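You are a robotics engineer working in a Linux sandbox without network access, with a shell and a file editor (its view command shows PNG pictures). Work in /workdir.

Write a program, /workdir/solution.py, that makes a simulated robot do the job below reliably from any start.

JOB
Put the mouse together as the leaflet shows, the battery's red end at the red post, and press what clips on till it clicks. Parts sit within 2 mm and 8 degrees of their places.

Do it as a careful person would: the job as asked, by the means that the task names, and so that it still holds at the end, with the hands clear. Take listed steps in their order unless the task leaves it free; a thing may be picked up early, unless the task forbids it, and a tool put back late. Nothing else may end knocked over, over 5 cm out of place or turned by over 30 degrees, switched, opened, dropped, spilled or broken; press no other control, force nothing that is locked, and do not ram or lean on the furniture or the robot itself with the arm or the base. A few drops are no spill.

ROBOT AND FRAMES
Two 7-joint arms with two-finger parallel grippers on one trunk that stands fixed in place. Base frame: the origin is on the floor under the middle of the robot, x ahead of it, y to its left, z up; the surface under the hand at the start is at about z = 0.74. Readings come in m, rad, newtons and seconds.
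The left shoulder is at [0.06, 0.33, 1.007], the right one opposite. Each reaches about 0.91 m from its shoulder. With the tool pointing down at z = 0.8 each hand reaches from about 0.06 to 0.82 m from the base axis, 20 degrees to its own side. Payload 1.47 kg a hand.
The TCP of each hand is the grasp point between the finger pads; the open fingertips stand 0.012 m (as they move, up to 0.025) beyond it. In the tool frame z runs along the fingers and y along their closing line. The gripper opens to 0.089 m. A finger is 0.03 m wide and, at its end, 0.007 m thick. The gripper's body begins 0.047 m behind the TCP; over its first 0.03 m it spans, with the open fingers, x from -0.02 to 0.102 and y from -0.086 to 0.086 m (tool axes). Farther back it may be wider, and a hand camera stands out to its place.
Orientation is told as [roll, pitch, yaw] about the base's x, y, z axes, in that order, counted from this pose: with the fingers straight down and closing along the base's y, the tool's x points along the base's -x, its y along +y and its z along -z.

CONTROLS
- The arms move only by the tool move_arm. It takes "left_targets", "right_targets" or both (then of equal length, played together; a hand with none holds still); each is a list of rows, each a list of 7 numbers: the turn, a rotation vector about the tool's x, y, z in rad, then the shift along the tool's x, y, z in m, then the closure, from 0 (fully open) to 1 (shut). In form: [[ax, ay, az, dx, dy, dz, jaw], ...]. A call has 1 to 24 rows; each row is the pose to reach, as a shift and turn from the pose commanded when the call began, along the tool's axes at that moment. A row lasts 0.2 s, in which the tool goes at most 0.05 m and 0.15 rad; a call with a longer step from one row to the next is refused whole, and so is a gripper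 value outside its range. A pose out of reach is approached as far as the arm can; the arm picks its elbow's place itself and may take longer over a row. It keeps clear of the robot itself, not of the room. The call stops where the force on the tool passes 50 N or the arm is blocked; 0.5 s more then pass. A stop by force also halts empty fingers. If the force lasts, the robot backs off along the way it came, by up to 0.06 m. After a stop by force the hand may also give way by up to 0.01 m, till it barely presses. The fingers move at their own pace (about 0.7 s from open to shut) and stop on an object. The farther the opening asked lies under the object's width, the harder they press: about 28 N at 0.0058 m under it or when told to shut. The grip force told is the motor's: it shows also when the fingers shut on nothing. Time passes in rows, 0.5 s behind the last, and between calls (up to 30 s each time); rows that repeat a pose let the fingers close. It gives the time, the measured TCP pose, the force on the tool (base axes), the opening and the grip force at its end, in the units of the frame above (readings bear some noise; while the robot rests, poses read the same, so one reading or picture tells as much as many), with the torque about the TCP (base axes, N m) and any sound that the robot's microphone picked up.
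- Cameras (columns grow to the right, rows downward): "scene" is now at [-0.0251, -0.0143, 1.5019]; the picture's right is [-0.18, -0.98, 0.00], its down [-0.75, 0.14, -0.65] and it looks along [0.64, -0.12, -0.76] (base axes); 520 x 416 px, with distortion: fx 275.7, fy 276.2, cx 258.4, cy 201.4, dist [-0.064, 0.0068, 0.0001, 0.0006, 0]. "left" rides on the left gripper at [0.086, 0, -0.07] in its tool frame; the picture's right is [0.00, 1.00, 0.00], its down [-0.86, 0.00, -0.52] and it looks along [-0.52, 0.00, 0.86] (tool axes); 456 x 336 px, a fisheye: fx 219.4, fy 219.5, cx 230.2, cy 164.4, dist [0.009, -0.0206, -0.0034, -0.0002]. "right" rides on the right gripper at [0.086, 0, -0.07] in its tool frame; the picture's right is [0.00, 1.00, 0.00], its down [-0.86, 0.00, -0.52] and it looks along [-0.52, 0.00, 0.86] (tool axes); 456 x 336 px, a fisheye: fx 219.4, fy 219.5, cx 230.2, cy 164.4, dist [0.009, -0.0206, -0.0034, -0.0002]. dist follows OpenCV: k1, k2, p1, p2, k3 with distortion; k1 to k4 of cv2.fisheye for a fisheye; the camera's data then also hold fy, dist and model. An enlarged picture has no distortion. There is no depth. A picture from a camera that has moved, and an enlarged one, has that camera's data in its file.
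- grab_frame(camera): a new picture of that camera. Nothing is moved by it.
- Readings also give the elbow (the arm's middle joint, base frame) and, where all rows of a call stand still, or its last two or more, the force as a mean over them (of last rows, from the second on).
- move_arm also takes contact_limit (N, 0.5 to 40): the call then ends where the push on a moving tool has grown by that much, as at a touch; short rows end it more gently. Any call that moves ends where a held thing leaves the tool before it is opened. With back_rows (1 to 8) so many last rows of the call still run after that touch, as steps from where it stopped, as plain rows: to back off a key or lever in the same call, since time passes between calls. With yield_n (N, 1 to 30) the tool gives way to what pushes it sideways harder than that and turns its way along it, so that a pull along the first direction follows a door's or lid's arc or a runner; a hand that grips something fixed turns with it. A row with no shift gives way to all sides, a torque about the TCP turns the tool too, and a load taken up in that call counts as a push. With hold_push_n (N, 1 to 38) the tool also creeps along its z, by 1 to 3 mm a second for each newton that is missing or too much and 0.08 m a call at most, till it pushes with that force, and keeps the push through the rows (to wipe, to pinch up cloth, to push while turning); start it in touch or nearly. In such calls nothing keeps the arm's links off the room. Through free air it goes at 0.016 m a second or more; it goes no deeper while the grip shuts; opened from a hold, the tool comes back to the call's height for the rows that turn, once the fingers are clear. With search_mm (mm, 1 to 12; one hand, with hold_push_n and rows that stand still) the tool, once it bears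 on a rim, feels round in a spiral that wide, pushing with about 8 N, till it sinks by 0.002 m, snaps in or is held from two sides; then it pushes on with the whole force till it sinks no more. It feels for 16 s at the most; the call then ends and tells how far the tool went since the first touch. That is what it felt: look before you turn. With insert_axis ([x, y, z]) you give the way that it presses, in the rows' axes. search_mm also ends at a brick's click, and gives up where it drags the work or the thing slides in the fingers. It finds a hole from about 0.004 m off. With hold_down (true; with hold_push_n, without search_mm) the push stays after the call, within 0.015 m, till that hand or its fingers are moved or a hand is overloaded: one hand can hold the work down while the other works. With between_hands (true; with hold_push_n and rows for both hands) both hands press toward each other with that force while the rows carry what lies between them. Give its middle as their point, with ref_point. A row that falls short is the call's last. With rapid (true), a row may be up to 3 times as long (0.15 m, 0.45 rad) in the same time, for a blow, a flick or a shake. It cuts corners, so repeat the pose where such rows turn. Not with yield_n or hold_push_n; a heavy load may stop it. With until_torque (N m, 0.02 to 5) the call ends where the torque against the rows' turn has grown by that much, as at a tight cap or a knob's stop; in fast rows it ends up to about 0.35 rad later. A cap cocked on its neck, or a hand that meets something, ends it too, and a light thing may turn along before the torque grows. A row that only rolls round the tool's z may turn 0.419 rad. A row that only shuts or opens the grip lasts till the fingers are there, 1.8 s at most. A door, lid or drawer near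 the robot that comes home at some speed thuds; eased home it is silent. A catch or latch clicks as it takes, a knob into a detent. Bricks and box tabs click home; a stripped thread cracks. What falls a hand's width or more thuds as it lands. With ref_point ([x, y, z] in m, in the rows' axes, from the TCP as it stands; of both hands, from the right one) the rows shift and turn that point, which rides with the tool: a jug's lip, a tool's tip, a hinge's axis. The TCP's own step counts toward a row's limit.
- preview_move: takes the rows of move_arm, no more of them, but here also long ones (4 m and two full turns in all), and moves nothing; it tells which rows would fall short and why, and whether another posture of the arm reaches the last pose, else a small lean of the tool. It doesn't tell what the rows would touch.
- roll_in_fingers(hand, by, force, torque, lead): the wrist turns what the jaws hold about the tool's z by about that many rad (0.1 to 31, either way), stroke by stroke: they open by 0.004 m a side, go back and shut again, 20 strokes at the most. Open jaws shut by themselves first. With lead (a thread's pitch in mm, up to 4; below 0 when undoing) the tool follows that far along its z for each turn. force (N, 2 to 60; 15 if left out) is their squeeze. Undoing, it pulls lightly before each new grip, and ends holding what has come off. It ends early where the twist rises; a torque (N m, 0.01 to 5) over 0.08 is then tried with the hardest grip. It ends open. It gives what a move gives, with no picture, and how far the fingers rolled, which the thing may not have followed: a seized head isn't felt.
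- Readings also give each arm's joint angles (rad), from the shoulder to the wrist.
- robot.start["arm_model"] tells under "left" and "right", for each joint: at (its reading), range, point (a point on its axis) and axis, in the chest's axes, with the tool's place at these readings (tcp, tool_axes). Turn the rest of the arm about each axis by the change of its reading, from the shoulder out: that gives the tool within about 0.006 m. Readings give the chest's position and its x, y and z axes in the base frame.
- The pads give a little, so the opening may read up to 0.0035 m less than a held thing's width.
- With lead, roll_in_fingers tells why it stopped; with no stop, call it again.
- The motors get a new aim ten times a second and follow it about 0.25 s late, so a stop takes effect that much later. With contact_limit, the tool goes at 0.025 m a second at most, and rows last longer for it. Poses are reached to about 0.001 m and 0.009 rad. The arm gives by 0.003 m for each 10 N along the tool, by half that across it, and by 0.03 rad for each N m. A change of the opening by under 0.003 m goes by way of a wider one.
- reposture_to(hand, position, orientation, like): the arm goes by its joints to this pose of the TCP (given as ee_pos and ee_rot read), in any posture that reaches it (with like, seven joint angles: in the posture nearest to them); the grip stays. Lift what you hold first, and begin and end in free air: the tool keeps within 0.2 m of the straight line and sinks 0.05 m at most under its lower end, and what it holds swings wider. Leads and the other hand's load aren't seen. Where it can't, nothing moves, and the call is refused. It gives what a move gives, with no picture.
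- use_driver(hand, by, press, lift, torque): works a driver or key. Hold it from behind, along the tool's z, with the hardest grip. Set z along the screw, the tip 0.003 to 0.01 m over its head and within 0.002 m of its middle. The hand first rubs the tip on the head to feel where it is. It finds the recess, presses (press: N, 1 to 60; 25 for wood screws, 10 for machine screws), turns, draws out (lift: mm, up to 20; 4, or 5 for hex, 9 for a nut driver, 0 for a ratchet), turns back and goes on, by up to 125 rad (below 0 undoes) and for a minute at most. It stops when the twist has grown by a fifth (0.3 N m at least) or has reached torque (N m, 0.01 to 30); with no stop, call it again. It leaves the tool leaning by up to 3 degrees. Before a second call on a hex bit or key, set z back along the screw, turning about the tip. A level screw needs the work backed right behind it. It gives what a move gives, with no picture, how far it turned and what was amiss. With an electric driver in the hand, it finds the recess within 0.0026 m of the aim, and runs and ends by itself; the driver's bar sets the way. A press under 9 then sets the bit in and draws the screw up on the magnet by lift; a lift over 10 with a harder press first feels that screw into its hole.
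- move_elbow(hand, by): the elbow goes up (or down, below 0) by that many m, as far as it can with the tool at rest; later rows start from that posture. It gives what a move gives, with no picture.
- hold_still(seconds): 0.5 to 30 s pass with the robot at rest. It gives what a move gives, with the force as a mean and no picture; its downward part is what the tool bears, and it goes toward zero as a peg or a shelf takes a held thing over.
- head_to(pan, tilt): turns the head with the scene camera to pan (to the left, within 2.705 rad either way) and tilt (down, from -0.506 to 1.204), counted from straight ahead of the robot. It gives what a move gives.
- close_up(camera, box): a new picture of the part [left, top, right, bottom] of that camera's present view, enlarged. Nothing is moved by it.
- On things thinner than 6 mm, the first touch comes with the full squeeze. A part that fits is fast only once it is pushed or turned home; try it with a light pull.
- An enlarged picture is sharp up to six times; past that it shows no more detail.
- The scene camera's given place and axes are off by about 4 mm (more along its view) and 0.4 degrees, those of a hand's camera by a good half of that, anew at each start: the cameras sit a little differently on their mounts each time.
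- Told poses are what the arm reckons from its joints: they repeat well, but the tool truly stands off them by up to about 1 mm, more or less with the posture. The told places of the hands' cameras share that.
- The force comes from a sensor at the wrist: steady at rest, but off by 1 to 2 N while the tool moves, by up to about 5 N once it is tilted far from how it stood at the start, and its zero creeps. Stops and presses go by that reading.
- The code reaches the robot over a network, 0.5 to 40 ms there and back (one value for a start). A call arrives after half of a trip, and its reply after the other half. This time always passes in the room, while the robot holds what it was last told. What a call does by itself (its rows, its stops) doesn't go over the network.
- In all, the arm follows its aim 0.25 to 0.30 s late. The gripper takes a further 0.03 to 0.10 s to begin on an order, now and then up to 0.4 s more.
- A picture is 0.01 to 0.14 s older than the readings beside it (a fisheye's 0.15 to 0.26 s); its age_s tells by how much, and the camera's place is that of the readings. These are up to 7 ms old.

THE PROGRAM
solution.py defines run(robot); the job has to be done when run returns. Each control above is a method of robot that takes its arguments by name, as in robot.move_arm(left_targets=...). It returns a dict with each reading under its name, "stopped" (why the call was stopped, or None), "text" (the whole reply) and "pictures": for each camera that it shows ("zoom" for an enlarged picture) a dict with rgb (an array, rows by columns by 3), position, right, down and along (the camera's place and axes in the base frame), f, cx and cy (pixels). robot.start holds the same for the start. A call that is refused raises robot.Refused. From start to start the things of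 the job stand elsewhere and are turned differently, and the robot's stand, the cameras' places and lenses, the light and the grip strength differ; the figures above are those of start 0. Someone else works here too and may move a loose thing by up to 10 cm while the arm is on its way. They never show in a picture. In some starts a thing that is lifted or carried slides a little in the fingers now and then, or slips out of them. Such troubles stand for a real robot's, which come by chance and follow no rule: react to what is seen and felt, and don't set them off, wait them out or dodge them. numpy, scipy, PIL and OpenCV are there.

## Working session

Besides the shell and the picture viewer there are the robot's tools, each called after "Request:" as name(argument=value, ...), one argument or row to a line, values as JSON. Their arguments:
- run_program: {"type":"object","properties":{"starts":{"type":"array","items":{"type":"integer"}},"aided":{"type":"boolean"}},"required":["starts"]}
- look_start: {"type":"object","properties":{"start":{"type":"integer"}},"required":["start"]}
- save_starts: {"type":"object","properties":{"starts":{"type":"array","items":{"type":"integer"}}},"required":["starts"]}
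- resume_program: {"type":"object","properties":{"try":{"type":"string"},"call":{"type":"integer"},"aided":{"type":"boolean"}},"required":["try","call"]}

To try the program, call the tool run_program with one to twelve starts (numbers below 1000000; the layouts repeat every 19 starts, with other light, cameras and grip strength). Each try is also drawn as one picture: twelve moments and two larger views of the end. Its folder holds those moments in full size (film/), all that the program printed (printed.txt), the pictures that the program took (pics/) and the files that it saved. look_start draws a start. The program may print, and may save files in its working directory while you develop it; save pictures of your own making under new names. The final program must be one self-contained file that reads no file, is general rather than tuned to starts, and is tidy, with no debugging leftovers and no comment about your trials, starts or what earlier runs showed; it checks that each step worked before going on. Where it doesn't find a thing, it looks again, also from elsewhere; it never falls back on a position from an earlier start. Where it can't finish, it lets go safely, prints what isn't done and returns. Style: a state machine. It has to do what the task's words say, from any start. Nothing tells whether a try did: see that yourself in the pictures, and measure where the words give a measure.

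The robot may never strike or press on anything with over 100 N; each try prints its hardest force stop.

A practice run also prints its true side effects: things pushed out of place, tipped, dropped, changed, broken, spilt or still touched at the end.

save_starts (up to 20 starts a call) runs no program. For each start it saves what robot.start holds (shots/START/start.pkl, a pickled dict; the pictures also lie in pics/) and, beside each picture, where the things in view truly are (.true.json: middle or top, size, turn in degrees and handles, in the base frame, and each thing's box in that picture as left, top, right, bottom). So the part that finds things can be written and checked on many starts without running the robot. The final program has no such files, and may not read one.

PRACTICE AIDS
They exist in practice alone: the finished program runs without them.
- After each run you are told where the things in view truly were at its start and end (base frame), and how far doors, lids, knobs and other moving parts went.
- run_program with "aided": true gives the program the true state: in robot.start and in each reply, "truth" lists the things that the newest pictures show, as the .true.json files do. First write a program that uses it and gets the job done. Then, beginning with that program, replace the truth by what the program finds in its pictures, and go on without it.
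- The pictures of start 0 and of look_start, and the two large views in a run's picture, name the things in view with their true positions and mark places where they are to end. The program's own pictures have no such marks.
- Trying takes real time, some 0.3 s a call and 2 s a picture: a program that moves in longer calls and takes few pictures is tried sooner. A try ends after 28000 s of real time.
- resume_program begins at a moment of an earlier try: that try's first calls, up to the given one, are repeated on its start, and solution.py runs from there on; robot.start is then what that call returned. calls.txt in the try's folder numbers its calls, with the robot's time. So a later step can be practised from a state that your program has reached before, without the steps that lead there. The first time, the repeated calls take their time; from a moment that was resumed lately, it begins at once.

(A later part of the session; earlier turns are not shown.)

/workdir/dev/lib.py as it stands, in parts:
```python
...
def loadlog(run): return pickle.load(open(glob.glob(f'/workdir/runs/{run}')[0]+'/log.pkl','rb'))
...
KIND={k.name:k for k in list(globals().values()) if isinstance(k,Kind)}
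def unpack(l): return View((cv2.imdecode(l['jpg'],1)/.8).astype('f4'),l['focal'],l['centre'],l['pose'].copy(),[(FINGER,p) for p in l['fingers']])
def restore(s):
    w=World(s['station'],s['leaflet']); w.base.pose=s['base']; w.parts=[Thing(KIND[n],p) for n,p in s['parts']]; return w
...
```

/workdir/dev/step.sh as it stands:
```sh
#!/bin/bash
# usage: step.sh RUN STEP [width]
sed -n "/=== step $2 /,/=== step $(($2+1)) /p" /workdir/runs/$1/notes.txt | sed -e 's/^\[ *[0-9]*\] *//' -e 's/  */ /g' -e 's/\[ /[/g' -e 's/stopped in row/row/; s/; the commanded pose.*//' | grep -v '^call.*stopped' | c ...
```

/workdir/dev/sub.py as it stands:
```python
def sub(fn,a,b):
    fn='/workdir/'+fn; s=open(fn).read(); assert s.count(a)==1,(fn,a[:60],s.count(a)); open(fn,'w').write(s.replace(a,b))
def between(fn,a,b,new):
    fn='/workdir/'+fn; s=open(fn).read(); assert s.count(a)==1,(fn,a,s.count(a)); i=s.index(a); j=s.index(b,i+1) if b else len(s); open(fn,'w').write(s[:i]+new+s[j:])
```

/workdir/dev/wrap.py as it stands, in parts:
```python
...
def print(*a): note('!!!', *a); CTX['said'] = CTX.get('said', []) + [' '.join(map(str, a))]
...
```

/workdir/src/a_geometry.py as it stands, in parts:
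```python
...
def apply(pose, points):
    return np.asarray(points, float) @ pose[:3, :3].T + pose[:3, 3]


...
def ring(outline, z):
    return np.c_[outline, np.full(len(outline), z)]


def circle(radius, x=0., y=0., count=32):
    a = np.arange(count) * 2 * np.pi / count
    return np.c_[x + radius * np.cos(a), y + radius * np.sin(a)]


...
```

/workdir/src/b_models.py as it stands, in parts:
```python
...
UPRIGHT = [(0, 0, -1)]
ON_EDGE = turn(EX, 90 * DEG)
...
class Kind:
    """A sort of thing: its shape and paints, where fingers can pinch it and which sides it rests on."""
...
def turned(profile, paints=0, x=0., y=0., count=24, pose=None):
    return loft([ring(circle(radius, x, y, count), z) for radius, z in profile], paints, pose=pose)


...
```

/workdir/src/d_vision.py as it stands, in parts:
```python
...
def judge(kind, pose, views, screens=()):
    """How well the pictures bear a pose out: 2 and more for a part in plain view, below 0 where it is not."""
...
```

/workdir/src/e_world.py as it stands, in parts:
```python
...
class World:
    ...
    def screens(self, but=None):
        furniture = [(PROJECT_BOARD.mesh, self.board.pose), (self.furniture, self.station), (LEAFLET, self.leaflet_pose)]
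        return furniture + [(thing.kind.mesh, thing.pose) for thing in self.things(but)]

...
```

```bash
cd /workdir && sed -n 1,135p src/b_models.py; sed -n '/^def turned/,/^def /p;/^def ring/,/^def /p' src/a_geometry.py; cat dev/cred.py
```

```text
# ---------------------------------------------------------------- the parts

# A paint is a range of log(red / green), log(blue / green) and log(brightness against the mat).
PAINTS = {
    'pink': ((0.50, 0.95), (0.03, 0.35), (-1.0, 0.8)),
    'red': ((0.80, 1.60), (-0.45, 0.00), (-0.8, 0.8)),
    'blue': ((-0.90, -0.25), (0.40, 1.00), (-0.9, 0.7)),
    'yellow': ((0.12, 0.35), (-1.90, -1.00), (-0.6, 0.8)),
    'brass': ((-0.08, 0.35), (-1.40, -0.50), (-0.8, 0.8)),
    'green': ((-0.90, -0.48), (-0.60, -0.32), (-0.7, 0.3)),
    'grey': ((-0.05, 0.04), (-0.01, 0.07), (-0.7, 0.3)),
    'white': ((-0.06, 0.05), (-0.18, 0.01), (-0.35, 0.8)),
    'black': ((-0.12, 0.10), (-0.16, 0.12), (-3.0, -0.9)),
}
UPRIGHT = [(0, 0, -1)]
ON_EDGE = turn(EX, 90 * DEG)

# A way to set a part down: the side that is down when it is let go and when it has come to rest, and the cost.  So that
# a finger can reach below the part, it may be set at the rim of the mat, with one of its ledges outward, a margin inside.
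Laying = collections.namedtuple('Laying', 'down rest cost ledges margin', defaults=(0., (), 1.5))
STANDING = Laying(-EZ, -EZ, ledges=(EX, EY))
# A way to hold a part: the line along which the fingers close, the points that each can bear on, and the cost.
Pinch = collections.namedtuple('Pinch', 'axis faces cost', defaults=(0.,))


def standing_up(*sides):
    """Layings for a part that stands up by itself when it is let go with one of these sides down."""
    return [STANDING] + [Laying(unit(side), -EZ, 1.5) for side in sides]


class Kind:
    """A sort of thing: its shape and paints, where fingers can pinch it and which sides it rests on."""

    def __init__(self, name, surfaces, loops=(), bulk=(), paints=(), pinches=(), downs=UPRIGHT, axis=EZ, folds=1,
                 flip=None, marks=(), layings=(STANDING,), spacing=1.):
        self.name, self.surfaces, self.mesh, self.pinches = name, surfaces, Mesh(surfaces, loops), pinches
        self.paints, self.marks, self.layings = paints, marks, layings
        self.cloud = Mesh([*surfaces, *bulk]).cloud(spacing)
        self.sparse = self.cloud[np.unique(np.round(self.cloud * 5 / self.mesh.radius), axis=0, return_index=True)[1]]
        self.sparse = np.vstack([self.sparse, self.mesh.hull])
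        self.walls = ConvexHull(self.sparse).equations
        self.downs, self.axis, self.round = unit(downs), axis, folds > 2
        self.symmetries = [turn(axis, 2 * np.pi * k / folds) for k in range(folds)]
        if flip is not None:
            self.symmetries += [pose @ turn(flip, np.pi) for pose in self.symmetries]

    def folds_about(self, down):
        """How often the thing looks the same in a full turn about the vertical while this side is down."""
        return sum(np.linalg.norm(same[:3, :3] @ down - down) < 0.01 for same in self.symmetries)

    def side_down(self, pose):
        """Of the sides that the thing can rest on, the one that is most nearly down in a pose."""
        return min((same[:3, :3] @ down for same in self.symmetries for down in self.downs), key=lambda down: pose[2, :3] @ down)

    def nearest(self, pose, to):
        """The pose that looks the same as this one and is turned least from the other."""
        if self.round:
            pose = min((pose @ same for same in self.symmetries), key=lambda p: angle_of(inverse(to) @ p))
            return frame(rot(turn_between(to[:3, :3] @ self.axis, pose[:3, :3] @ self.axis)) @ to[:3, :3], pose[:3, 3])
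        return min((pose @ same for same in self.symmetries), key=lambda p: angle_of(inverse(to) @ p))

    def levelled(self, pose):
        """The pose of a round part, rolled so that its first pinch is level."""
        axis = pose[:3, :3] @ self.axis
        if not self.round or abs(axis[2]) > 0.99:
            return pose
        across, level = pose[:3, :3] @ next(way.axis for way in self.pinches if way.axis @ self.axis == 0), np.cross(axis, EZ)
        return pose @ turn(self.axis, np.arctan2(np.cross(across, level) @ axis, across @ level))

    def apart(self, pose, other):
        """Distance between the middles and angle between the attitudes of two poses."""
        pose = self.nearest(pose, other)
        middles = apply(pose, self.mesh.centre), apply(other, self.mesh.centre)
        return np.linalg.norm(middles[0] - middles[1]), angle_of(inverse(other) @ pose)

    def alike(self, pose, other):
        distance, angle = self.apart(pose, other)
        return distance < 0.3 * self.mesh.radius and angle < 20 * DEG

    def depth(self, points):
        """How deep points, given in the thing's frame, lie inside its hull."""
        return -(points @ self.walls[:, :3].T + self.walls[:, 3]).max(1)


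def pinch(axis, x, y, z):
    """The two faces of a box across an axis, as points; a single number stands for plus and minus that."""
    spans = [span if np.ndim(span) else (-span, span) for span in (x, y, z)]
    lines = [np.linspace(low, high, 1 + int(min(np.ceil(high - low), 12))) for low, high in spans]
    return Pinch(axis, [np.array(list(itertools.product(*[[spans[k][end]] if axis[k] else lines[k] for k in range(3)])))
                        for end in (0, 1)])


def turned(profile, paints=0, x=0., y=0., count=24, pose=None):
    return loft([ring(circle(radius, x, y, count), z) for radius, z in profile], paints, pose=pose)


def rounded(half_x, half_y, corner, profile):
    return loft([ring(oblong(half_x - inset, half_y - inset, corner=corner - inset / 2), z) for inset, z in profile])


def arc(a, b, power, start, end, count):
    angles = np.linspace(start, end, count)
    rays = np.c_[np.cos(angles), np.sin(angles)]
    return rays * [a, b] * (np.abs(rays) ** power).sum(1, keepdims=True) ** (-1 / power)


def pocket(shape):
    return loft([ring(shape(grown), z) for grown, z in ((1.3, 3.5), (1.3, 9), (1, 9), (0.73, 9), (0, 8.27), (0, 4))],
                [UNSEEN, UNSEEN, 0, 0, 0], caps=(UNSEEN, 0))


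def fork(x, y, paint=0):
    prong = np.array([[5, 11.5], [5, 16.3], [3.16, 16.3], [1.83, 14.2], [1.83, 11.5]])
    return [block(x - 5, x + 5, y - 1.53, y + 1.53, 0, 11.5, paint)] + [
        prism(prong * [side, 1] + [x, 0], -y - 1.53, -y + 1.53, paint, ON_EDGE) for side in (1, -1)]


def make_base():
    plate, sole = (arc(a, b, 2.78, 0, 2 * np.pi, 65)[:-1] for a, b in ((56.2, 25.2), (59.9, 29)))
    nose = np.array([[51, 17], [51, 19.3], [55, 17], [58, 12.8], [60, 4], [57, 4]])
    surfaces = [block(4.1, 6.6, -4, 4, 9, 15.9), block(-49.25, -47.2, -4, 4, 9, 14.35),
                prism(nose, -7.2, 7.2, UNSEEN, ON_EDGE), prism(sole, 0, 3.4, UNSEEN),
                pocket(lambda e: oblong(25.6 + e, 7.4 + e, -21.5)), pocket(lambda e: oblong(6.26 + e, 8.26 + e, 17)),
                pocket(lambda e: oblong(6.26 + e, 2.5 + e, -29, 14))]
    for side in (1, -1):
        surfaces += [block(-25, 25, side * 29.56, side * 37.4, 0, 3.35), block(side * 60.6, side * 68.43, -11, 11, 0, 3.35),
                     turned([(2.2, 9), (2.2, 17.95), (1.2, 19.1)], 0, 14.5, side * 15, 16),
                     pocket(lambda e: circle(6.26 + e, -5, side * 17))]
    bulk = [prism(plate, 4, 9), prism(sole, 0, 4), prism(nose, -7.2, 7.2, pose=ON_EDGE)]
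    return Kind('base', surfaces, [ring(plate, 9)], bulk)


def make_circuit_board():
def ring(outline, z):
    return np.c_[outline, np.full(len(outline), z)]


def circle(radius, x=0., y=0., count=32):
# cred.py RUN cols zoom idx... : edges coloured by credit
exec(open('/workdir/dev/lib.py').read())
def credits(v,kind,pose,screens,size=440,name=''):
    c=v.pixels(apply(pose,kind.mesh.centre)); h=int(kind.mesh.radius*1.25*v.scale(apply(pose,kind.mesh.centre))); k=size/(2*h)
    im=cv2.warpAffine(np.clip(v.rgb*1.15,0,255).astype('u1'),np.array([[k,0,size/2-k*c[0]],[0,k,size/2-k*c[1]]]),(size,size),flags=cv2.INTER_CUBIC)
    t=v.trace(kind.mesh,pose,screens,3,kind.paints); sc=v.scale(apply(pose,kind.mesh.centre))
    e=credit(t.strengths*np.exp(-0.5*(t.offsets/max(0.9,0.25*sc))**2))
    for p,x in zip((t.pixels-c)*k+size/2,e): cv2.circle(im,p.round().astype(int),1,(0,255,0) if x>.3 else (255,255,0) if x>-.3 else (255,0,0),-1)
    return label(im,'%s %.1f'%(name,judge(kind,pose,[v],screens).score))
if __name__=='__main__':
    L=loadlog(sys.argv[1]); ims=[]
    for i in map(int,sys.argv[3:]):
        l=L[i]; w=restore(l['world']); kind=KIND[l['fit'][0]]; me=next(p for p in w.parts if p.kind is kind)
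        ims.append(credits(unpack(l),kind,l['fit'][1],w.screens(me),name=str(i)))
    show(ims,int(sys.argv[2]))
```

```bash
cd /workdir && cat dev/lib.py | head -40; python dev/cred.py 031_start23 3 80 81 83 87 90 99
```

```text
import glob,pickle,time,sys
for f in sorted(glob.glob('/workdir/src/*.py')): exec(compile(open(f).read(),f,'exec'))
np.set_printoptions(suppress=True,precision=2,linewidth=200)
def loadlog(run): return pickle.load(open(glob.glob(f'/workdir/runs/{run}')[0]+'/log.pkl','rb'))
def told(p): return frame(Rotation.from_matrix(np.array([p['right'],p['down'],p['along']]).T).as_matrix(),np.array(p['position'])*1000)
def balanced(rgb):
    m=mat_pixels(rgb); return (rgb*(MAT_COLOUR/np.median(rgb[m],axis=0)) if m.mean()>.03 else rgb*1.).astype('f4')
def mosaic(P):
    f=min(p['f'] for p in P)
    lo=np.min([(-p['cx']*f/p['f'],-p['cy']*f/p['f']) for p in P],0); hi=np.max([((p['rgb'].shape[1]-p['cx'])*f/p['f'],(p['rgb'].shape[0]-p['cy'])*f/p['f']) for p in P],0)
    W,H=(hi-lo).astype(int); im=np.zeros((H,W,3),'u1')
    for p in P:
        k=f/p['f']; cv2.warpAffine(p['rgb'],np.array([[k,0,-lo[0]-k*p['cx']],[0,k,-lo[1]-k*p['cy']]]),(W,H),im,cv2.INTER_CUBIC,cv2.BORDER_TRANSPARENT)
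    return View(balanced(im),f,-lo,told(P[0]))
def draw(view,items,scale=1,colour=(0,255,255)):
    im=cv2.resize(np.clip(view.rgb,0,255).astype('u1'),None,fx=scale,fy=scale,interpolation=cv2.INTER_CUBIC)
    for mesh,pose in items:
        pts=apply(pose,mesh.outline(apply(inverse(pose),view.eye),3/scale/view.focal)[0])
        for u in ((view.pixels(pts)+.5)*scale-.5).round().astype(int):
            if 0<=u[0]<im.shape[1] and 0<=u[1]<im.shape[0]: im[u[1],u[0]]=colour
    return im
def show(ims,cols=1,out='/workdir/pics/m.png'):
    h=max(i.shape[0] for i in ims); w=max(i.shape[1] for i in ims); ims=[np.pad(i,((0,h-i.shape[0]),(0,w-i.shape[1]),(0,0))) for i in ims]
    while len(ims)%cols: ims.append(ims[0]*0)
    cv2.imwrite(out,np.vstack([np.hstack(ims[i:i+cols]) for i in range(0,len(ims),cols)])[...,::-1])
KIND={k.name:k for k in list(globals().values()) if isinstance(k,Kind)}
def unpack(l): return View((cv2.imdecode(l['jpg'],1)/.8).astype('f4'),l['focal'],l['centre'],l['pose'].copy(),[(FINGER,p) for p in l['fingers']])
def restore(s):
    w=World(s['station'],s['leaflet']); w.base.pose=s['base']; w.parts=[Thing(KIND[n],p) for n,p in s['parts']]; return w
def label(im,t): cv2.putText(im,t,(3,14),0,.45,(255,255,0),1); return im
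```

View /workdir/pics/m.png

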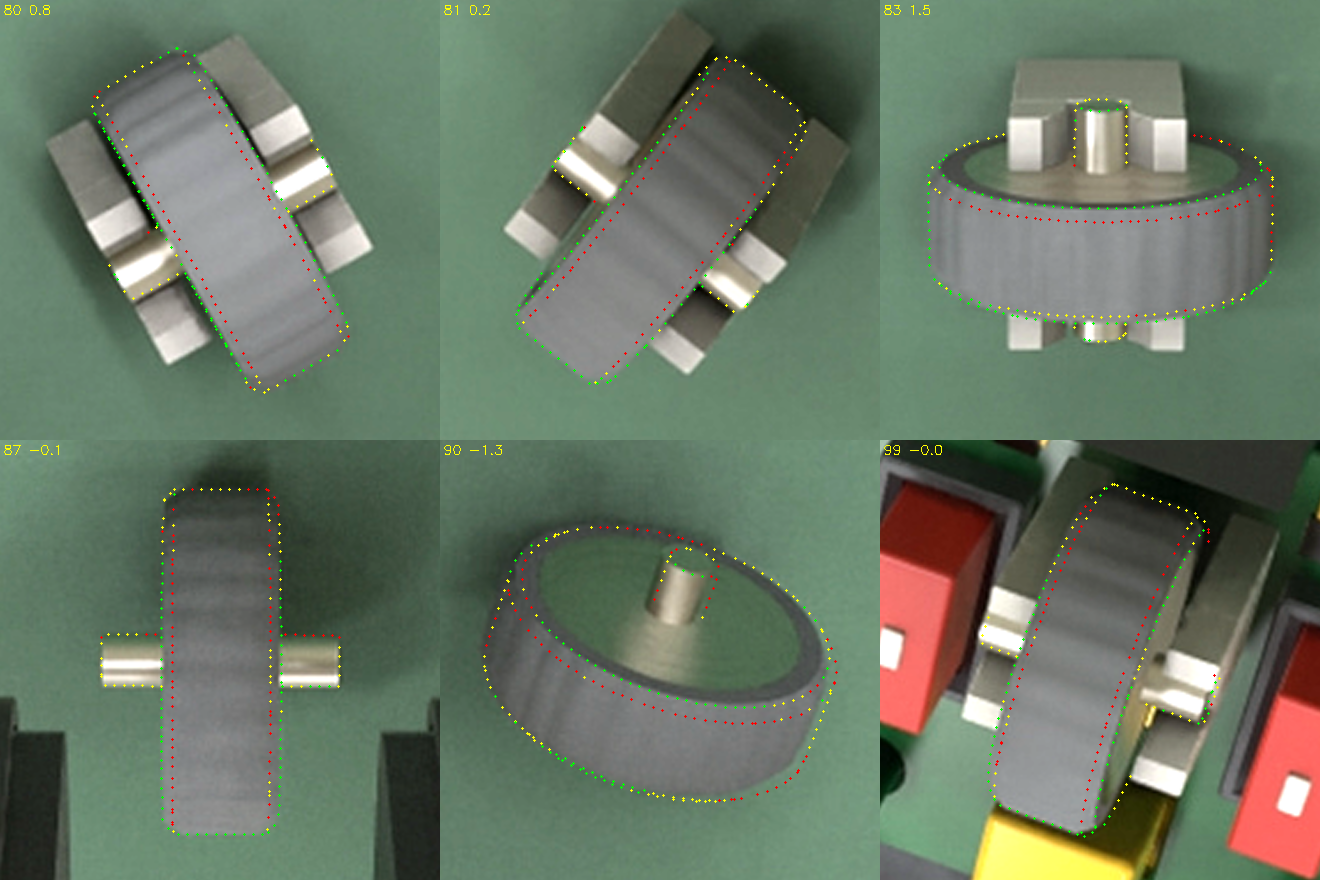

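```bash
cd /workdir && grep -n "UNSEEN" src/a_geometry.py | head; python - <<'E'
exec(open('/workdir/dev/sub.py').read())
between('src/b_models.py',"WHEEL = Kind(","             paints=['grey'], downs=UPRIGHT + [(0, 1, -0.45)]",
'''WHEEL = Kind('scroll wheel', [turned([(9.4, -3.3), (9.8, -2.9), (10, -2.35), (10, 2.35), (9.8, 2.9), (9.4, 3.3)], count=36, pose=ON_EDGE),
                              turned([(1.5, -6.9), (1.5, 6.9)], 1, count=12, pose=ON_EDGE)],
             [apply(ON_EDGE, ring(circle(7.9), z)) for z in (3.3, -3.3)],
''')
E
cat > dev/t16.py <<'E'
# refit logged views of one kind with the present model: t16.py RUN kindprefix
exec(open('/workdir/dev/lib.py').read())
for run in sys.argv[2:]:
    L=loadlog(run); out=[]
    for i,l in enumerate(L):
        if 'fit' in l and l['fit'][0].startswith(sys.argv[1]) and l['fit'][1] is not None:
            w=restore(l['world']); kind=KIND[l['fit'][0]]; me=next(p for p in w.parts if p.kind is kind); v=unpack(l); sc=w.screens(me)
            p=fit(kind.mesh,l['fit'][1],[v],(.3,.3,.3,.02,.02,.02),(4,3,3),sc,kind.paints)
            out.append('%d:%s %.1f'%(i,l['tag'].split()[1][:3],judge(kind,p,[v],sc).score))
    print(run,' '.join(out))
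E
python dev/t16.py scroll 031_start23 031_start21 031_start25 031_start34 031_start24 031_start28; python dev/cred.py 031_start23 3 80 81 83 87 90 99
```

```text
105:UNSEEN = -1  # paint of faces whose edges are not to be looked for
191:        keep = (self.paint[sides] != UNSEEN).all(1)
031_start23 80:loc 4.2 81:loc 3.0 82:loc 6.7 83:tak 5.0 84:car 0.9 85:loc 5.1 86:loc 5.2 87:tak 2.8 88:loc 2.8 89:loc 5.5 90:loc 4.5 91:loc 5.2 92:tak 2.8 93:loc 3.2 94:loc 5.6 95:tak 3.2 96:car 0.6 98:che 3.9 99:che 3.2 100:che 6.1
031_start21 81:loc 3.4 82:loc 3.1 83:loc 4.8 84:loc 6.0 85:tak 3.4 86:car 0.7 88:che 4.7 89:che 2.9 90:che 6.2
031_start25 78:loc 3.4 79:loc 3.0 80:loc 4.4 81:loc 6.8 82:tak 4.0 83:car 0.7 85:che 4.2 86:che 3.6 87:che 6.4
031_start34 120:loc 3.4 121:loc 3.7 124:tak 3.7 125:car 1.0 127:che 4.4 128:che 3.5 129:che 6.7
031_start24 102:loc 3.2 103:loc 3.2 104:loc 4.5 105:loc 6.0 108:tak 3.8 109:car 1.0 111:che 3.6 112:che 3.6 113:che 6.3
031_start28 16:loc 3.2 17:loc 3.4 18:loc 5.2 19:loc 6.4 104:loc 3.2 105:loc 3.2 106:loc 5.2 107:loc 6.5 108:tak 3.9 109:car 1.3 111:che 4.0 112:che 3.4 113:che 6.3
```

View /workdir/pics/m.png

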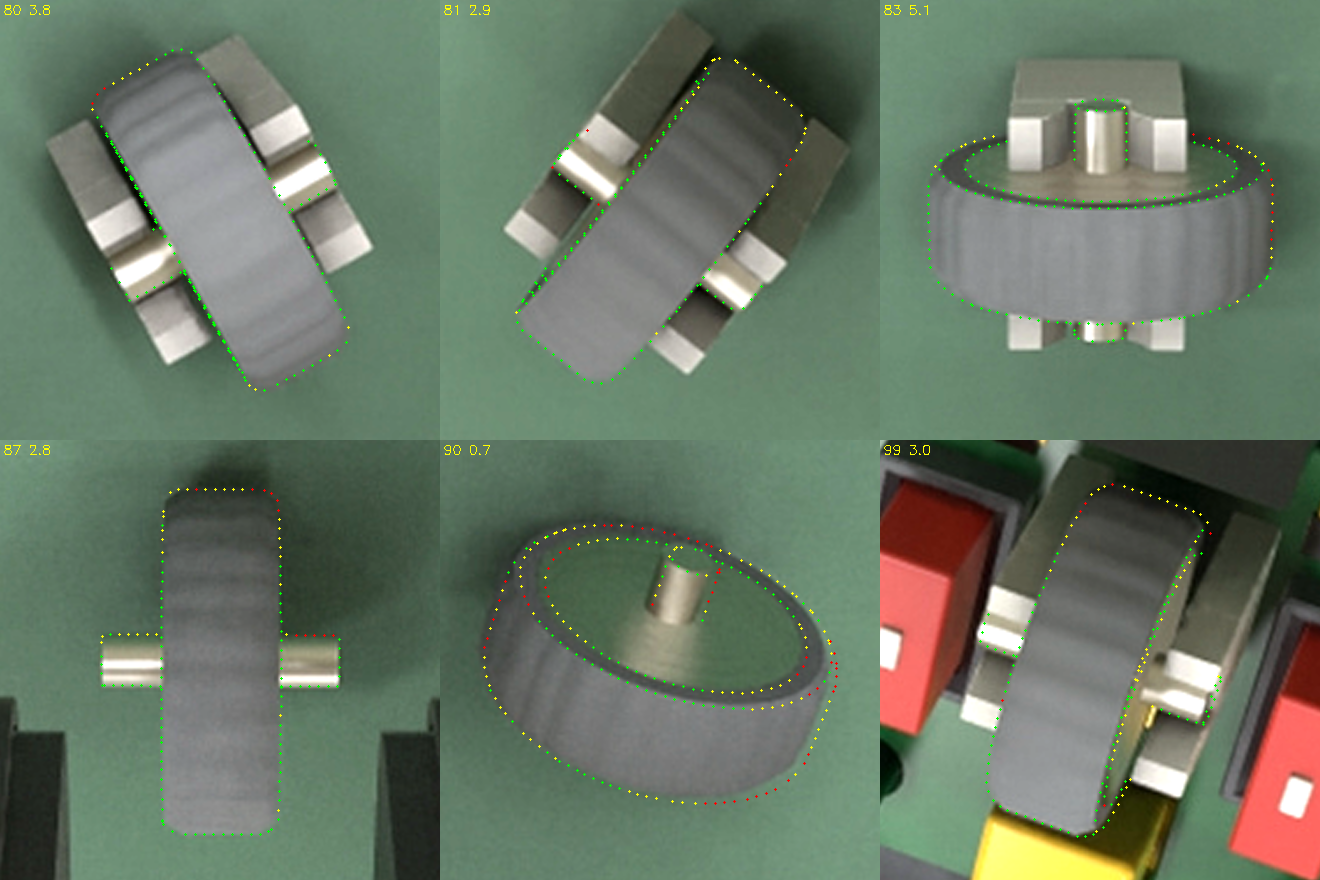

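```bash
cd /workdir && sed -n 1,215p src/g_planner.py
```

```text
# ---------------------------------------------------------------- planning the grips

OFFSETS = np.arange(-22., 22.5)  # of the fingers, sideways from the middle of what they pinch
DEPTHS = np.arange(0, 13, 0.5)  # of the fingers, beyond the least that holds
LEAST_OVERLAP = 1.7
# Room kept round the fingers, how far each stands off the part while open, and what it costs to have no more.
MARGINS = ((2.5, 3., 0.), (1.6, 2., 0.3), (1., 1.4, 0.8), (0.6, 1., 1.6), (0.25, 0.7, 3.), (-0.3, 0.5, 6.))
HAND_MARGIN = 4.
HOVER = 30.
MAT_ROWS = np.arange(-135, 61, 10)
TRANSFER_COST = 3.
STEEPEST_LEAN = 76 * DEG

Grip = collections.namedtuple('Grip', 'pose width costs')
Stance = collections.namedtuple('Stance', 'site pose grip costs margins reach')
Transfer = collections.namedtuple('Transfer', 'arm held width source target site gaps cost')
Shove = collections.namedtuple('Shove', 'arm start sweep outcome')


class Site:
    """A place for a part: the poses in which it can be let go there and is taken again, each with a cost.

    The site is on a support.  A part starts into it at the entry height over its pose at rest; till then it keeps aside.
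    """

    def __init__(self, arrivals=(), departures=(), rest=None, support=None, entry=5., aside=np.zeros(3), snug=False):
        self.arrivals, self.departures, self.rest = arrivals, departures, rest
        self.support, self.entry, self.aside, self.snug = support, entry, aside, snug


def depth_limits(points, boxes, margin):
    """For each offset, how far the boxes can go along z before a point comes within the margin of them."""
    limits = np.full(len(OFFSETS), np.inf)
    x, y, z = points.T
    for low, high in boxes:
        middle, half = (low[0] + high[0]) / 2, (high[0] - low[0]) / 2 + margin
        near = (y > low[1] - margin) & (y < high[1] + margin) & (z < high[2] + margin + DEPTHS[-1])
        near &= np.abs(x - middle) < half + OFFSETS[-1]
        if near.any():
            lowest = np.full(2001, np.inf)
            np.minimum.at(lowest, np.round((x[near] - middle) * 10).astype(int) + 1000, z[near])
            lowest = minimum_filter1d(lowest, 2 * int(half * 10) + 1)
            limits = np.minimum(limits, lowest[(OFFSETS * 10).astype(int) + 1000] - high[2] - margin)
    return limits


def clear_behind(points, boxes, way):
    """How far back against a way some boxes must be for all the points to lie ahead of them."""
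    crossings = np.sort((boxes[:, None] - points[:, None]) / np.where(np.abs(way) < 1e-9, 1e-9, way), axis=2)
    entry, leave = crossings[:, :, 0].max(2), crossings[:, :, 1].min(2)
    return leave[entry < leave].max(initial=-np.inf)


@functools.cache
def grips_of(kind):
    """For each way to pinch a part and each direction to come from: what each offset and depth of the fingers costs."""
    grips, symmetries = [], np.array(kind.symmetries)[:, :3, :3]
    for (axis, faces, cost), angle, side in itertools.product(kind.pinches, np.arange(36) * 10 * DEG, (1, -1)):
        along = rot(axis * angle) @ unit(np.cross(axis, EX if abs(axis[2]) > 0.9 else np.cross(axis, EZ)))
        pose = frame(np.c_[np.cross(side * axis, along), side * axis, along], np.mean([face.mean(0) for face in faces], 0))
        local = [apply(inverse(pose), face) for face in faces]
        width = abs(local[0][:, 1].mean() - local[1][:, 1].mean())
        if any(abs(grip.width - width) < 0.01 and np.abs(symmetries @ grip.pose[:3, :3] - pose[:3, :3]).max((1, 2)).min() < 0.01
               for grip in grips):
            continue
        pad_end = max(face[:, 2].min() for face in local) + LEAST_OVERLAP + DEPTHS
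        overlaps = [np.minimum(PAD_HALF - np.abs(face[:, 0] - OFFSETS[:, None, None]),
                               np.minimum(pad_end[:, None] - face[:, 2], face[:, 2] - pad_end[:, None] + PAD_LENGTH))
                    for face in local]
        overlap = np.minimum(*(face.max(2) for face in overlaps))
        covered = np.mean([np.clip(face / 2, 0, 1).mean(2) for face in overlaps], 0)
        costs = cost + 2.5 * np.exp(LEAST_OVERLAP - overlap) + 1.5 * (1 - covered) + 0.02 * np.abs(OFFSETS[:, None])
        pose = pose @ shift(z=pad_end[0] + PAD_SETBACK - tip_of(width))
        own, boxes = apply(inverse(pose), kind.cloud), hand_boxes(width)
        beside = np.concatenate([finger_boxes(width, width + 6), boxes[:4]])
        limits = np.minimum(depth_limits(own[np.abs(own[:, 1]) > width / 2 + 0.8], beside, 0.7), depth_limits(own, boxes[4:], 3))
        costs[(overlap < LEAST_OVERLAP - 0.01) | (DEPTHS > limits[:, None])] = np.inf
        if np.isfinite(costs).any():
            grips.append(Grip(pose, width, costs))
    return grips


class Planner:
    """Finds the cheapest chain of transfers that brings a part from where it lies to a site."""

    def __init__(self, world, arms):
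        self.world, self.arms = world, arms

    def floor_limits(self, tool, corners):
        """For each offset, how far some corners can go along the tool before they are on the mat or the table."""
        corners = apply(tool, corners)
        corners = corners[np.argsort(corners[:, 2])[:40]] + OFFSETS[:, None, None] * tool[:3, 0]
        to_mat = (self.world.station[2, 3] - corners[..., 2:]) / tool[2, 2]
        return ((self.world.floor(corners + to_mat * tool[:3, 2]) - corners[..., 2]) / tool[2, 2]).min(1)

    def clearance_costs(self, tool, grip, points):
        """What each offset and depth costs among the points, and which of the margins it leaves."""
        costs, margins = np.full(grip.costs.shape, np.inf), np.zeros(grip.costs.shape, int)
        over_floor = (DEPTHS - self.floor_limits(tool, finger_corners(grip.width))[:, None]) * tool[2, 2]
        allowed = np.isfinite(grip.costs) & (over_floor > -0.6)
        if allowed.any():
            local, boxes = apply(inverse(tool), points), hand_boxes(grip.width + 4)
            limits = np.minimum(depth_limits(local, boxes, HAND_MARGIN),
                                self.floor_limits(tool, corners_of(boxes)) + HAND_MARGIN / tool[2, 2])
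            allowed &= DEPTHS <= limits[:, None]
            local = local[(np.abs(local) < [42, grip.width / 2 + 20, 45]).all(1)]
            for k, (margin, gap, cost) in enumerate(MARGINS):
                if allowed.any():
                    limits = depth_limits(local, finger_boxes(grip.width - 0.6, grip.width + 2 * gap), margin)
                    free = allowed & (DEPTHS <= limits[:, None])
                    costs[free], margins[free] = cost + 0.7 * np.exp(-over_floor[free] / 0.7) - 6 * np.minimum(over_floor[free], 0), k
                    allowed &= ~free
        return costs, margins

    def stances(self, part, site, poses):
        """All the ways in which a hand can have a part in one of these poses, given with their costs."""
        kind, grips, options = part.kind, grips_of(part.kind), []
        for (pose, cost), same in itertools.product(poses, kind.symmetries):
            pose = kind.levelled(pose) @ same
            for k, grip in enumerate(grips):
                tool = pose @ grip.pose
                if -tool[2, 2] > np.cos(STEEPEST_LEAN) and tool[2, 0] > -0.68 and abs(tool[2, 1]) < 0.55:
                    options.append((pose, cost, k, tool))
        if not options:
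            return []
        reach = np.transpose([self.reach_costs(arm, [tool @ shift(z=4) for *_, tool in options]) for arm in self.arms])
        points = self.world.obstacles(apply(poses[0][0], kind.mesh.centre), part, kind.mesh.radius + 42, 330)
        found = []
        for (pose, cost, k, tool), arm_costs in zip(options, reach):
            if np.isfinite(arm_costs).any():
                costs, margins = self.clearance_costs(tool, grips[k], points)
                if np.isfinite(costs).any():
                    lean = np.arccos(min(-tool[2, 2], 1)) / (40 * DEG)
                    found.append(Stance(site, pose, k, costs + cost + 0.6 * lean ** 2 + 3 * abs(tool[2, 1]), margins, arm_costs))
        return found

    @staticmethod
    def reach_costs(arm, poses):
        joints, reached = arm.solve(poses)
        slack = np.array([arm.slack(pose) for pose in poses])
        strain = 1.5 * np.exp(-np.maximum(slack, 0) / 15) + 0.03 * joints[:, 6] ** 2 + 0.2 * joints[:, 4] ** 2
        return np.where(reached & (slack > 5), strain, np.inf)

    def cheapest(self, kind, departures, arrivals, onward):
        """For each site that a part leaves, its cheapest transfers, where going on from a site costs so much."""
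        grips, ends, found = grips_of(kind), collections.defaultdict(list), collections.defaultdict(list)
        for stance in arrivals:
            if stance.site in onward:
                ends[stance.grip].append(stance)
        for k, stances in ends.items():
            for a, arm in enumerate(self.arms):
                totals = np.array([stance.costs + stance.reach[a] + onward[stance.site] for stance in stances])
                which, least = totals.argmin(0), totals.min(0) + grips[k].costs + TRANSFER_COST
                for start in departures.get(k, ()):
                    costs = least + start.costs + start.reach[a]
                    cell = np.unravel_index(costs.argmin(), costs.shape)
                    if np.isfinite(costs[cell]):
                        end = stances[which[cell]]
                        found[start.site].append(Transfer(
                            arm, grips[k].pose @ shift(OFFSETS[cell[0]], 0, DEPTHS[cell[1]]), grips[k].width, start.pose,
                            end.pose, end.site, [MARGINS[stance.margins[cell]][1] for stance in (start, end)], costs[cell]))
        return {site: sorted(transfers, key=lambda transfer: transfer.cost) for site, transfers in found.items()}

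    def transfers(self, part, goals):
        """The first transfers of the chains that take a part to one of the goals, the cheapest chain first."""
        kind, here = part.kind, Site()
        departures, onward = collections.defaultdict(list), {goal: 0. for goal in goals}
        for stance in self.stances(part, here, [(part.pose, 0.)]):
            departures[stance.grip].append(stance)
        if not departures:
            return []
        arrivals = [stance for goal in goals for stance in self.stances(part, goal, goal.arrivals)]
        found = self.cheapest(kind, departures, arrivals, onward)
        least = min(((stance.costs + grips_of(kind)[stance.grip].costs).min() + stance.reach.min() for stance in arrivals), default=0)
        for rounds, sites in enumerate((self.open_sites, self.rim_sites, self.other_sites), 2):
            if here in found and found[here][0].cost < least + rounds * (TRANSFER_COST + 1.5):
                break
            for site in sites(part):
                stances = self.stances(part, site, site.arrivals)
                arrivals += stances
                for stance in self.stances(part, site, site.departures) if site.departures else stances:
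                    departures[stance.grip].append(stance)
            for _ in range(5):
                found = self.cheapest(kind, departures, arrivals, onward)
                onward.update({site: transfers[0].cost for site, transfers in found.items() if site is not here})
        return found.get(here, [])

    def clear_spots(self, part, rows, count):
        """Free places on the mat, on some rows along it, that are handy for both arms."""
        world = self.world
        grid = apply(world.station, list(itertools.product(np.arange(-240, 241, 10), rows, [0])))
        free = cKDTree(np.vstack([apply(thing.pose, thing.kind.sparse) for thing in world.things(part)])).query(grid)[0]
        merit = np.minimum(free, part.kind.mesh.radius + 45) - 0.15 * np.max(
            [np.linalg.norm(grid - arm.shoulder, axis=1) for arm in self.arms], 0)
        spots = []
        for _ in range(count):
            spots.append(grid[merit.argmax()])
            merit[np.linalg.norm(grid - spots[-1], axis=1) < 100] = -np.inf
        return spots

    def on_mat(self, kind, spot, down, yaw):
        attitude = self.world.station[:3, :3] @ rot(EZ * yaw) @ rot(turn_between(down, -EZ))
        middle = spot - ((kind.mesh.hull - kind.mesh.centre) @ attitude[2]).min() * EZ
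        return frame(attitude, middle - attitude @ kind.mesh.centre)

    def fits(self, part, pose):
        """Whether a part in this pose keeps clear of the other things."""
        points = np.vstack([apply(thing.pose, thing.kind.sparse) for thing in self.world.things(part)])
        return part.kind.depth(apply(inverse(pose), points[np.linalg.norm(points - pose[:3, 3], axis=1) < 90])).max(initial=-9) < -4

    def sites_at(self, part, spots, layings):
        kind = part.kind
        for spot, laying in itertools.product(spots, layings):
```

```bash
cd /workdir && dev/step.sh 031_start36 10 150 | grep -v "sight.*carry" | head -70; dev/step.sh 031_start26 11 150 | head -12; dev/step.sh 031_start30 12 150 | head -12
```

```text
=== step 10 pink cover call 444
located pink cover {2: 3.1} [282.75 -15.05 -12.55] e[81.1 -4. -99.5] gap 0.00
plan r>rim[-0.1 -0.4 -0.9] c20.5 w50.5 lean 1/54 gaps [3.0, 1.4] lift 0
sight 10 take pink cover score 4.1 shift [-0.18 0.06 -0.04] turn [0. 0. 0.04] open 57.0
free 454 miss [0.25 -0.07 -0.48] F [0.8 0.3 0.7] 4.0 floor 0.4
touch 455 miss [0.15 0.03 1.62] F [0.8 0.3 1.1] 2.0 floor 0.1
touch 464 miss [-0.25 -0.03 1.12] F [0.6 0.2 0.7] 4.0 floor 1.0
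located pink cover {2: 3.2} [169.37 -184.12 -11.93] e[23.3 -7.6 89.4] gap 0.00
plan r>SEAT c9.8 w53.3 lean 44/20 gaps [2.0, 1.0] lift 6
sight 10 take pink cover score 3.8 shift [0.4 0.17 -0.17] turn [-0.05 -0.14 -0.25] open 57.9
free 477 miss [-0.47 0.47 0.01] F [1.6 0.3 1.6] 4.0 floor 1.3
touch 478 miss [-0.27 0.07 1.71] F [1.7 0. 2.5] 2.0 floor 0.6
!!! carry: right arm: row 12 (right hand): the held thing left the tool
located pink cover {2: 2.4} [135.88 -112.87 -12.55] e[81.1 -4. -50. ] gap 0.00
plan r>rim[-0.1 -0.4 -0.9] c21.3 w50.5 lean 61/9 gaps [3.0, 0.7] lift 0
sight 10 take pink cover score 4.1 shift [-0.26 -0.5 0.03] turn [-0.01 0.01 0.07] open 57.0
free 495 miss [0.1 0.08 -0.04] F [1.1 0. 0.5] 4.0 floor 1.1
touch 496 miss [-0.1 0.08 1.96] F [1.5 0.5 0.9] 2.0 floor 0.6
!!! carry: right arm: row 16 (right hand): the held thing left the tool
located pink cover {2: 4.3} [52.7 -159.77 40.89] e[-115.4 28.1 -60.8] gap 0.30
located grey cover {2: 1.5} [86.11 -125.12 -11.24] e[-81.6 -2.8 -174.2] gap 0.00
plan l>mat[-0. 0.3 -1. ] c26.9 w49.4 lean 37/74 gaps [0.7, 3.0] lift 0
sight 10 take pink cover score 3.4 shift [0.48 0.09 -0.07] turn [0.07 -0.08 -0.55] open 50.9
free 520 miss [-0.39 -0.02 0.39] F [-1.4 -0.5 -0.4] 4.0 floor 1.0 finger 0.9 grey cover [72.3 -143.9 15.9] box1
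touch 521 miss [-0.09 -0.12 1.39] F [-1.3 -0.2 0.2] 2.0 floor -0.5 finger -0.3 grey cover [72.1 -144.3 15.8] box1
!!! take: the fingers shut to 42.9 mm on the pink cover, not to 49.4 mm
located pink cover {2: 4.3} [59.03 -150.77 34.89] e[-124. 12.9 -113.9] gap 0.00
located grey cover {2: 2.3} [85.67 -125.01 -12.55] e[-81.1 -4. -174.1] gap 0.00
plan l>mat[-0. 0.3 -1. ] c22.4 w49.4 lean 36/74 gaps [1.0, 3.0] lift 0
sight 10 take pink cover score 3.3 shift [0.48 -0.72 -0.11] turn [-0.05 -0.06 -0.65] open 51.8
free 542 miss [0.47 0.24 -0.12] F [-1.9 -0.5 -0.2] 4.0 floor 3.8 finger 1.3 grey cover [81.2 -153.1 6. ] box1
!!! take: the fingers shut to 42.9 mm on the pink cover, not to 49.4 mm
located pink cover {2: 4.2} [59.02 -151.39 35.04] e[-123.9 13.3 -128.6] gap 0.00
located grey cover {2: 2.2} [85.99 -124.99 -12.55] e[-81.1 -4. -174.7] gap 0.00
plan l>mat[-0. 0.3 -1. ] c20.5 w49.4 lean 36/74 gaps [3.0, 3.0] lift 0
sight 10 take pink cover score 3.6 shift [0.34 -1.41 -0.06] turn [-0. -0.01 -1.35] open 56.0
free 566 miss [-0.09 0.81 -0.4 ] F [-1.9 -0.7 -0.2] 4.0 floor 2.1
!!! take: the fingers shut to 42.9 mm on the pink cover, not to 49.4 mm
located pink cover {2: 4.2} [58.32 -152.92 35.1 ] e[-124. 13.4 -141.1] gap 0.00
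located grey cover {2: 2.1} [86.84 -124.93 -12.55] e[-81.1 -4. -176. ] gap 0.00
shove left [-0. -80. 0.] z [-0.22 0.22 -0.95] y [0.47 -0.83 -0.3 ]
free 588 miss [-0.19 -0.35 -0.17] F [-1.4 -0.4 -0.2] 3.0 floor 7.2 finger 1.4 grey cover [37.2 -136.5 9.3] box3
free 590 miss [-0.26 0.25 0.23] F [-1.3 -0.2 -0.1] 8.0 floor 18.6
NOT located pink cover {2: -3.1} [59.66 -234.48 24.12] e[-127.9 13.3 -142. ] gap 0.00
!!! locate: the pink cover is not where it was thought to be
located pink cover {2: 3.9} [58.35 -152.86 35.16] e[-124.2 13.6 -140.9] gap 0.00
located grey cover {2: 2.2} [86.67 -124.95 -12.55] e[-81.1 -4. -176.1] gap 0.00
plan l>mat[-0. 0.3 -1. ] c20.6 w49.4 lean 37/74 gaps [3.0, 3.0] lift 0
sight 10 take pink cover score 3.6 shift [-0.05 -0.79 -0.03] turn [-0.07 -0.06 -1.79] open 55.0
free 627 miss [-0.15 -0.05 -0.07] F [-2.1 -0.9 0. ] 4.0 floor 1.6
!!! take: the fingers shut to 43.2 mm on the pink cover, not to 49.4 mm
located pink cover {2: 4.5} [55.06 -158.14 35.02] e[-123.8 13.2 -177.5] gap 0.00
located grey cover {2: 1.9} [87.88 -124.48 -12.55] e[-81.1 -4. -178.4] gap 0.00
plan r>mat[0. 0.4 -0.9] c25.8 w7.2 lean 65/38 gaps [3.0, 3.0] lift 0
sight 10 take pink cover score 2.4 shift [0.14 -0.33 -0.07] turn [-0.05 0.02 -0.04] open 13.1
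free 648 miss [-0.34 -0.13 0.53] F [3. 0.3 1.4] 4.0 floor 5.4
free 660 miss [-0.12 -0.17 0.83] F [1.2 0. 1.1] 4.0 floor 1.0
located pink cover {2: 4.0} [149.03 -103.04 -12.55] e[81.1 -4. -93.8] gap 0.00
plan l>rim[-0.1 -0.4 -0.9] c20.5 w50.5 lean 1/54 gaps [3.0, 1.4] lift 0
sight 10 take pink cover score 4.1 shift [-0.44 -0.28 0.02] turn [-0.01 -0.01 -0.01] open 56.0
free 675 miss [0.34 0.38 -0.1 ] F [-0.6 -0.8 0.2] 4.0 floor 1.0
touch 676 miss [0.44 0.48 1.2 ] F [-0.9 -0.9 0.6] 2.0 floor -0.2
!!! carry: left arm: row 11 (left hand): the held thing left the tool
located pink cover {2: 3.9} [83.05 -75.14 31.32] e[-154.5 -9.2 -74. ] gap 0.00
located grey cover {2: 2.2} [87.92 -124.59 -12.55] e[-81.1 -4. -178.1] gap 0.00
plan r>mat[-0. -0.9 0.5] c28.8 w50.5 lean 56/30 gaps [2.0, 3.0] lift 0
sight 10 take pink cover score 3.0 shift [-0.29 -0.24 -0.06] turn [-0.07 0.07 -0.19] open 54.7
free 701 miss [0.31 0.48 0.18] F [1.8 0. 0.6] 4.0 floor 3.7
!!! take: the fingers shut to 44.2 mm on the pink cover, not to 50.5 mm
located pink cover {2: 4.4} [92.75 -115.81 34.79] e[-123.5 12.6 22.5] gap 0.00
=== step 11 grey cover call 539
located grey cover {2: 2.0} [224.75 -44.11 -12.55] e[-81.1 -4. 16.1] gap 0.00
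shove right [-43.3 -25. 0. ] z [-0. 0. -1.] y [0.87 0.5 0. ]
free 548 miss [0.06 -0.19 -0.33] F [0.9 0.6 1.3] 3.0 floor 1.9
touch 549 miss [19.4 11.4 2.27] F [1.7 0.9 3.1] 8.0 floor 4.6
located grey cover {2: 0.9, 3: 1.8} [200.19 -33.28 -12.55] e[-81.1 -4. -10.5] gap 0.00
plan r>rim[-0.1 0.4 -0.9] c21.3 w50.5 lean 1/54 gaps [2.0, 1.4] lift 0
sight 11 take grey cover score 2.3 shift [0.09 0.05 -0.07] turn [0.01 -0.01 0.05] open 54.7
free 564 miss [-0.28 -0.03 0.37] F [1.1 0.6 1.3] 4.0 floor 1.0
touch 565 miss [-0.08 -0.13 1.97] F [1. 0.6 1.8] 2.0 floor 0.2 finger 2.8 stand pin [194.9 -8.8 6.6] box5
!!! take: right arm: row 2 (right hand): the held thing left the tool
located grey cover {2: 1.6} [201.59 -37.5 -12.55] e[-81.1 -4. -10. ] gap 0.00
=== step 12 palm shell call 684
located palm shell {2: 2.3} [29.57 -121.51 1.1 ] e[2.1 0.1 128.2] gap 0.00
plan r>SEAT c4.9 w58.0 lean 2/0 gaps [3.0, 2.0] lift 0
sight 12 take palm shell score 4.2 shift [-0.07 0.42 -0.14] turn [0.01 -0.02 -0.34] open 64.1
free 694 miss [-0.24 -0.34 -0.29] F [0.3 -0.3 0.1] 4.0 floor 2.3
!!! take: right arm: row 2 (right hand): the held thing left the tool
located palm shell {2: 3.1} [26.46 -117.31 0. ] e[0. 0. 127.7] gap 0.00
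plan r>SEAT c5.5 w58.0 lean 10/10 gaps [3.0, 2.0] lift 0
sight 12 take palm shell score 4.4 shift [0.08 -0.1 0.18] turn [-0.06 -0.05 0.14] open 64.1
free 712 miss [0.46 0.1 0.36] F [-0.3 -0.2 0.5] 4.0 floor 4.2
sight 12 carry palm shell score 4.4 shift [-0.11 -0. -0.15] turn [-0.27 0.55 -0.05] open 57.6
sight 12 carry base score 1.3 shift [-0.14 0.3 -0.2 ] turn [-0. 0.01 -0.06] open 57.6
```

```bash
cd /workdir && sed -n 135,191p src/b_models.py; sed -n 211,214p src/b_models.py
```

```text
def make_circuit_board():
    surfaces = [prism(np.array([[-21, -21], [7, -21], [21, -14], [21, 14], [7, 21], [-21, 21]]), 0, 1.55)]
    loops = [ring(oblong(4, 5.45, -12.1), 1.55)]
    for side in (1, -1):
        surfaces += fork(10, side * 5.3, 1) + [loft([
            ring(oblong(6.63 + grown, 3.12 + grown, 3.95, side * 13.03), z)
            for grown, z in ((1.55, 1.55), (1.55, 4.6), (0.82, 4.6), (0, 3.78), (0, 1.56))], 1)]
        loops.append(ring(circle(2.5, -14.6, side * 15, 24), 1.55))
    return Kind('circuit board', surfaces, loops, paints=['green'], downs=UPRIGHT + [(-0.5, 0, 1)],
                layings=standing_up((-1.3, 0, -1), (1.3, 0, -1)),
                pinches=[pinch(EY, (5, 15), 6.83, (2, 13)), pinch(EY, (-21, 7), 21, (0, 1.55))])


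def make_cover(colour, side):
    share = np.linspace(0, 1, 13)
    stations = 8.55 + 49.4 * np.sin(share * 0.45 * np.pi) / np.sin(0.45 * np.pi)
    sizes = CubicSpline(np.linspace(0, 1, 5), [(29, 31.8), (28.06, 27.2), (25.07, 21.53), (19.63, 15.78), (12.76, 9.4)])
    rings = []
    for x, size in zip(stations, sizes(share)):
        walls = [arc(a, b, 2.62, 0, np.arctan2((1 - (7.65 / a) ** 2.62) ** (1 / 2.62), 7.65 / a), 10)
                 for a, b in (size, size - 1.88)]
        rings.append(np.c_[np.full(20, x), np.vstack([walls[0], walls[1][::-1]])] * [1, side, 1])
    tube = turned([(2.35, 7.2), (2.35, 6.7), (3.62, 6.7), (3.62, 25)], 1, 14.5, side * 15, 16)
    rear, nose = rings[0][:10], rings[-1]
    aslant = [Pinch(rot(EZ * -side * yaw * DEG) @ EX, [rear[side * rear[:, 1] > least], nose[side * nose[:, 1] < most]])
              for yaw, least, most in ((4, 25, 13), (18, 27.5, 9.5), (21, 27.5, 9.5))]
    by_corners = Pinch(rot(EY * 29 * DEG) @ EX, [rear[side * rear[:, 1] < 12.5], nose[nose[:, 2] < 2.5]], 8.)
    by_feet = Pinch(unit((0, side * 21.35, -31.5)), [rear[:1], rear[-1:]])
    by_tube = pinch(EX, (10.9, 18.1), (side * 15, side * 15), (6.7, 20))
    on_side, on_tube, on_back = unit(np.array([(-0.07, -0.986, -0.154), (-0.141, -0.428, -0.893), (0.23, 0.77, 0.6)]) * [1, side, 1])
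    toppling = [Laying(np.array([0, side * np.cos(roll * DEG), np.sin(roll * DEG)]), rest, cost)
                for roll, rest, cost in ((150, on_side, 3), (143, on_side, 6), (-74, on_tube, 3), (-68, on_tube, 6))]
    return Kind(f'{colour} cover', [loft(rings, [[0] * 10 + [1] * 9 + [0]]), tube], paints=[colour, 'black'],
                pinches=[Pinch(EX, [rings[0], nose]), *aslant, by_corners, by_feet, by_tube], downs=[on_side, on_tube, on_back],
                layings=[Laying(on_side, on_side), Laying(on_tube, on_tube, 0., [-EX], -1.8), *toppling])


def make_palm_shell():
    rings = []
    for x in 8.4 - 68.26 * np.sin(np.linspace(0, np.pi / 2, 14)):
        u = x / 60
        a = 29.08 * (1 - abs(u) ** 2.71) ** (1 / 2.71)
        b = (32.86 - 6.31 * u - 0.57 * u * u) * (1 - abs(u) ** 2.16) ** (1 / 2.16)
        walls = arc(a, b, 2.62, 0, np.pi, 21), arc(max(a - 1.9, 1), max(b - 1.9, 0.5), 2.62, np.pi, 0, 21)
        rings.append(np.c_[np.full(42, x), np.vstack(walls)])
    return Kind('palm shell', [loft(rings, [[0] * 21 + [1] * 20 + [0]])], paints=['pink', 'black'],
                pinches=[pinch(EY, (-18, 8), 29, (0, 8))], downs=UPRIGHT + [(-0.1, 0, 1), EX],
                layings=standing_up((1, 0, -1), (-2.5, 0, -1)))


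ALL_SIDES = UPRIGHT + [EX, EY, EZ]
BASE = make_base()
RECEIVER = Kind('receiver', [block(-6, 6, -2.1, 2.1, 0, 9.9, 1),
                             rounded(7, 3.05, 1.1, [(0.8, 9.9), (0, 10.7), (0, 16.2), (0.8, 17)])],
                paints=['blue'], downs=UPRIGHT + [(1, 0, -0.09), (0, 1, -0.09), EZ], folds=2,
                pinches=[pinch(EY, 6, 3.05, (10.7, 16.2)), pinch(EX, 7, 2, (10.7, 16.2)), pinch(EZ, 6, 2.1, (0, 17))])
BATTERY = Kind('battery', [turned([(6.95, -24.75), (6.95, 12.2), (6.95, 23.3), (2.5, 23.3), (2.5, 24.75)], [0, 1, 2, 2],
              pinches=[pinch(EY, 4.5, 7.25, (0, 23)), pinch(EX, 6.55, 5.2, (0, 23)), pinch(EZ, 5, 6, (0, 24.1))])
PINK_COVER, GREY_COVER, PALM_SHELL = make_cover('pink', 1), make_cover('grey', -1), make_palm_shell()

# The project board carries the base in its middle, with the nose along x, and a few stands.
```

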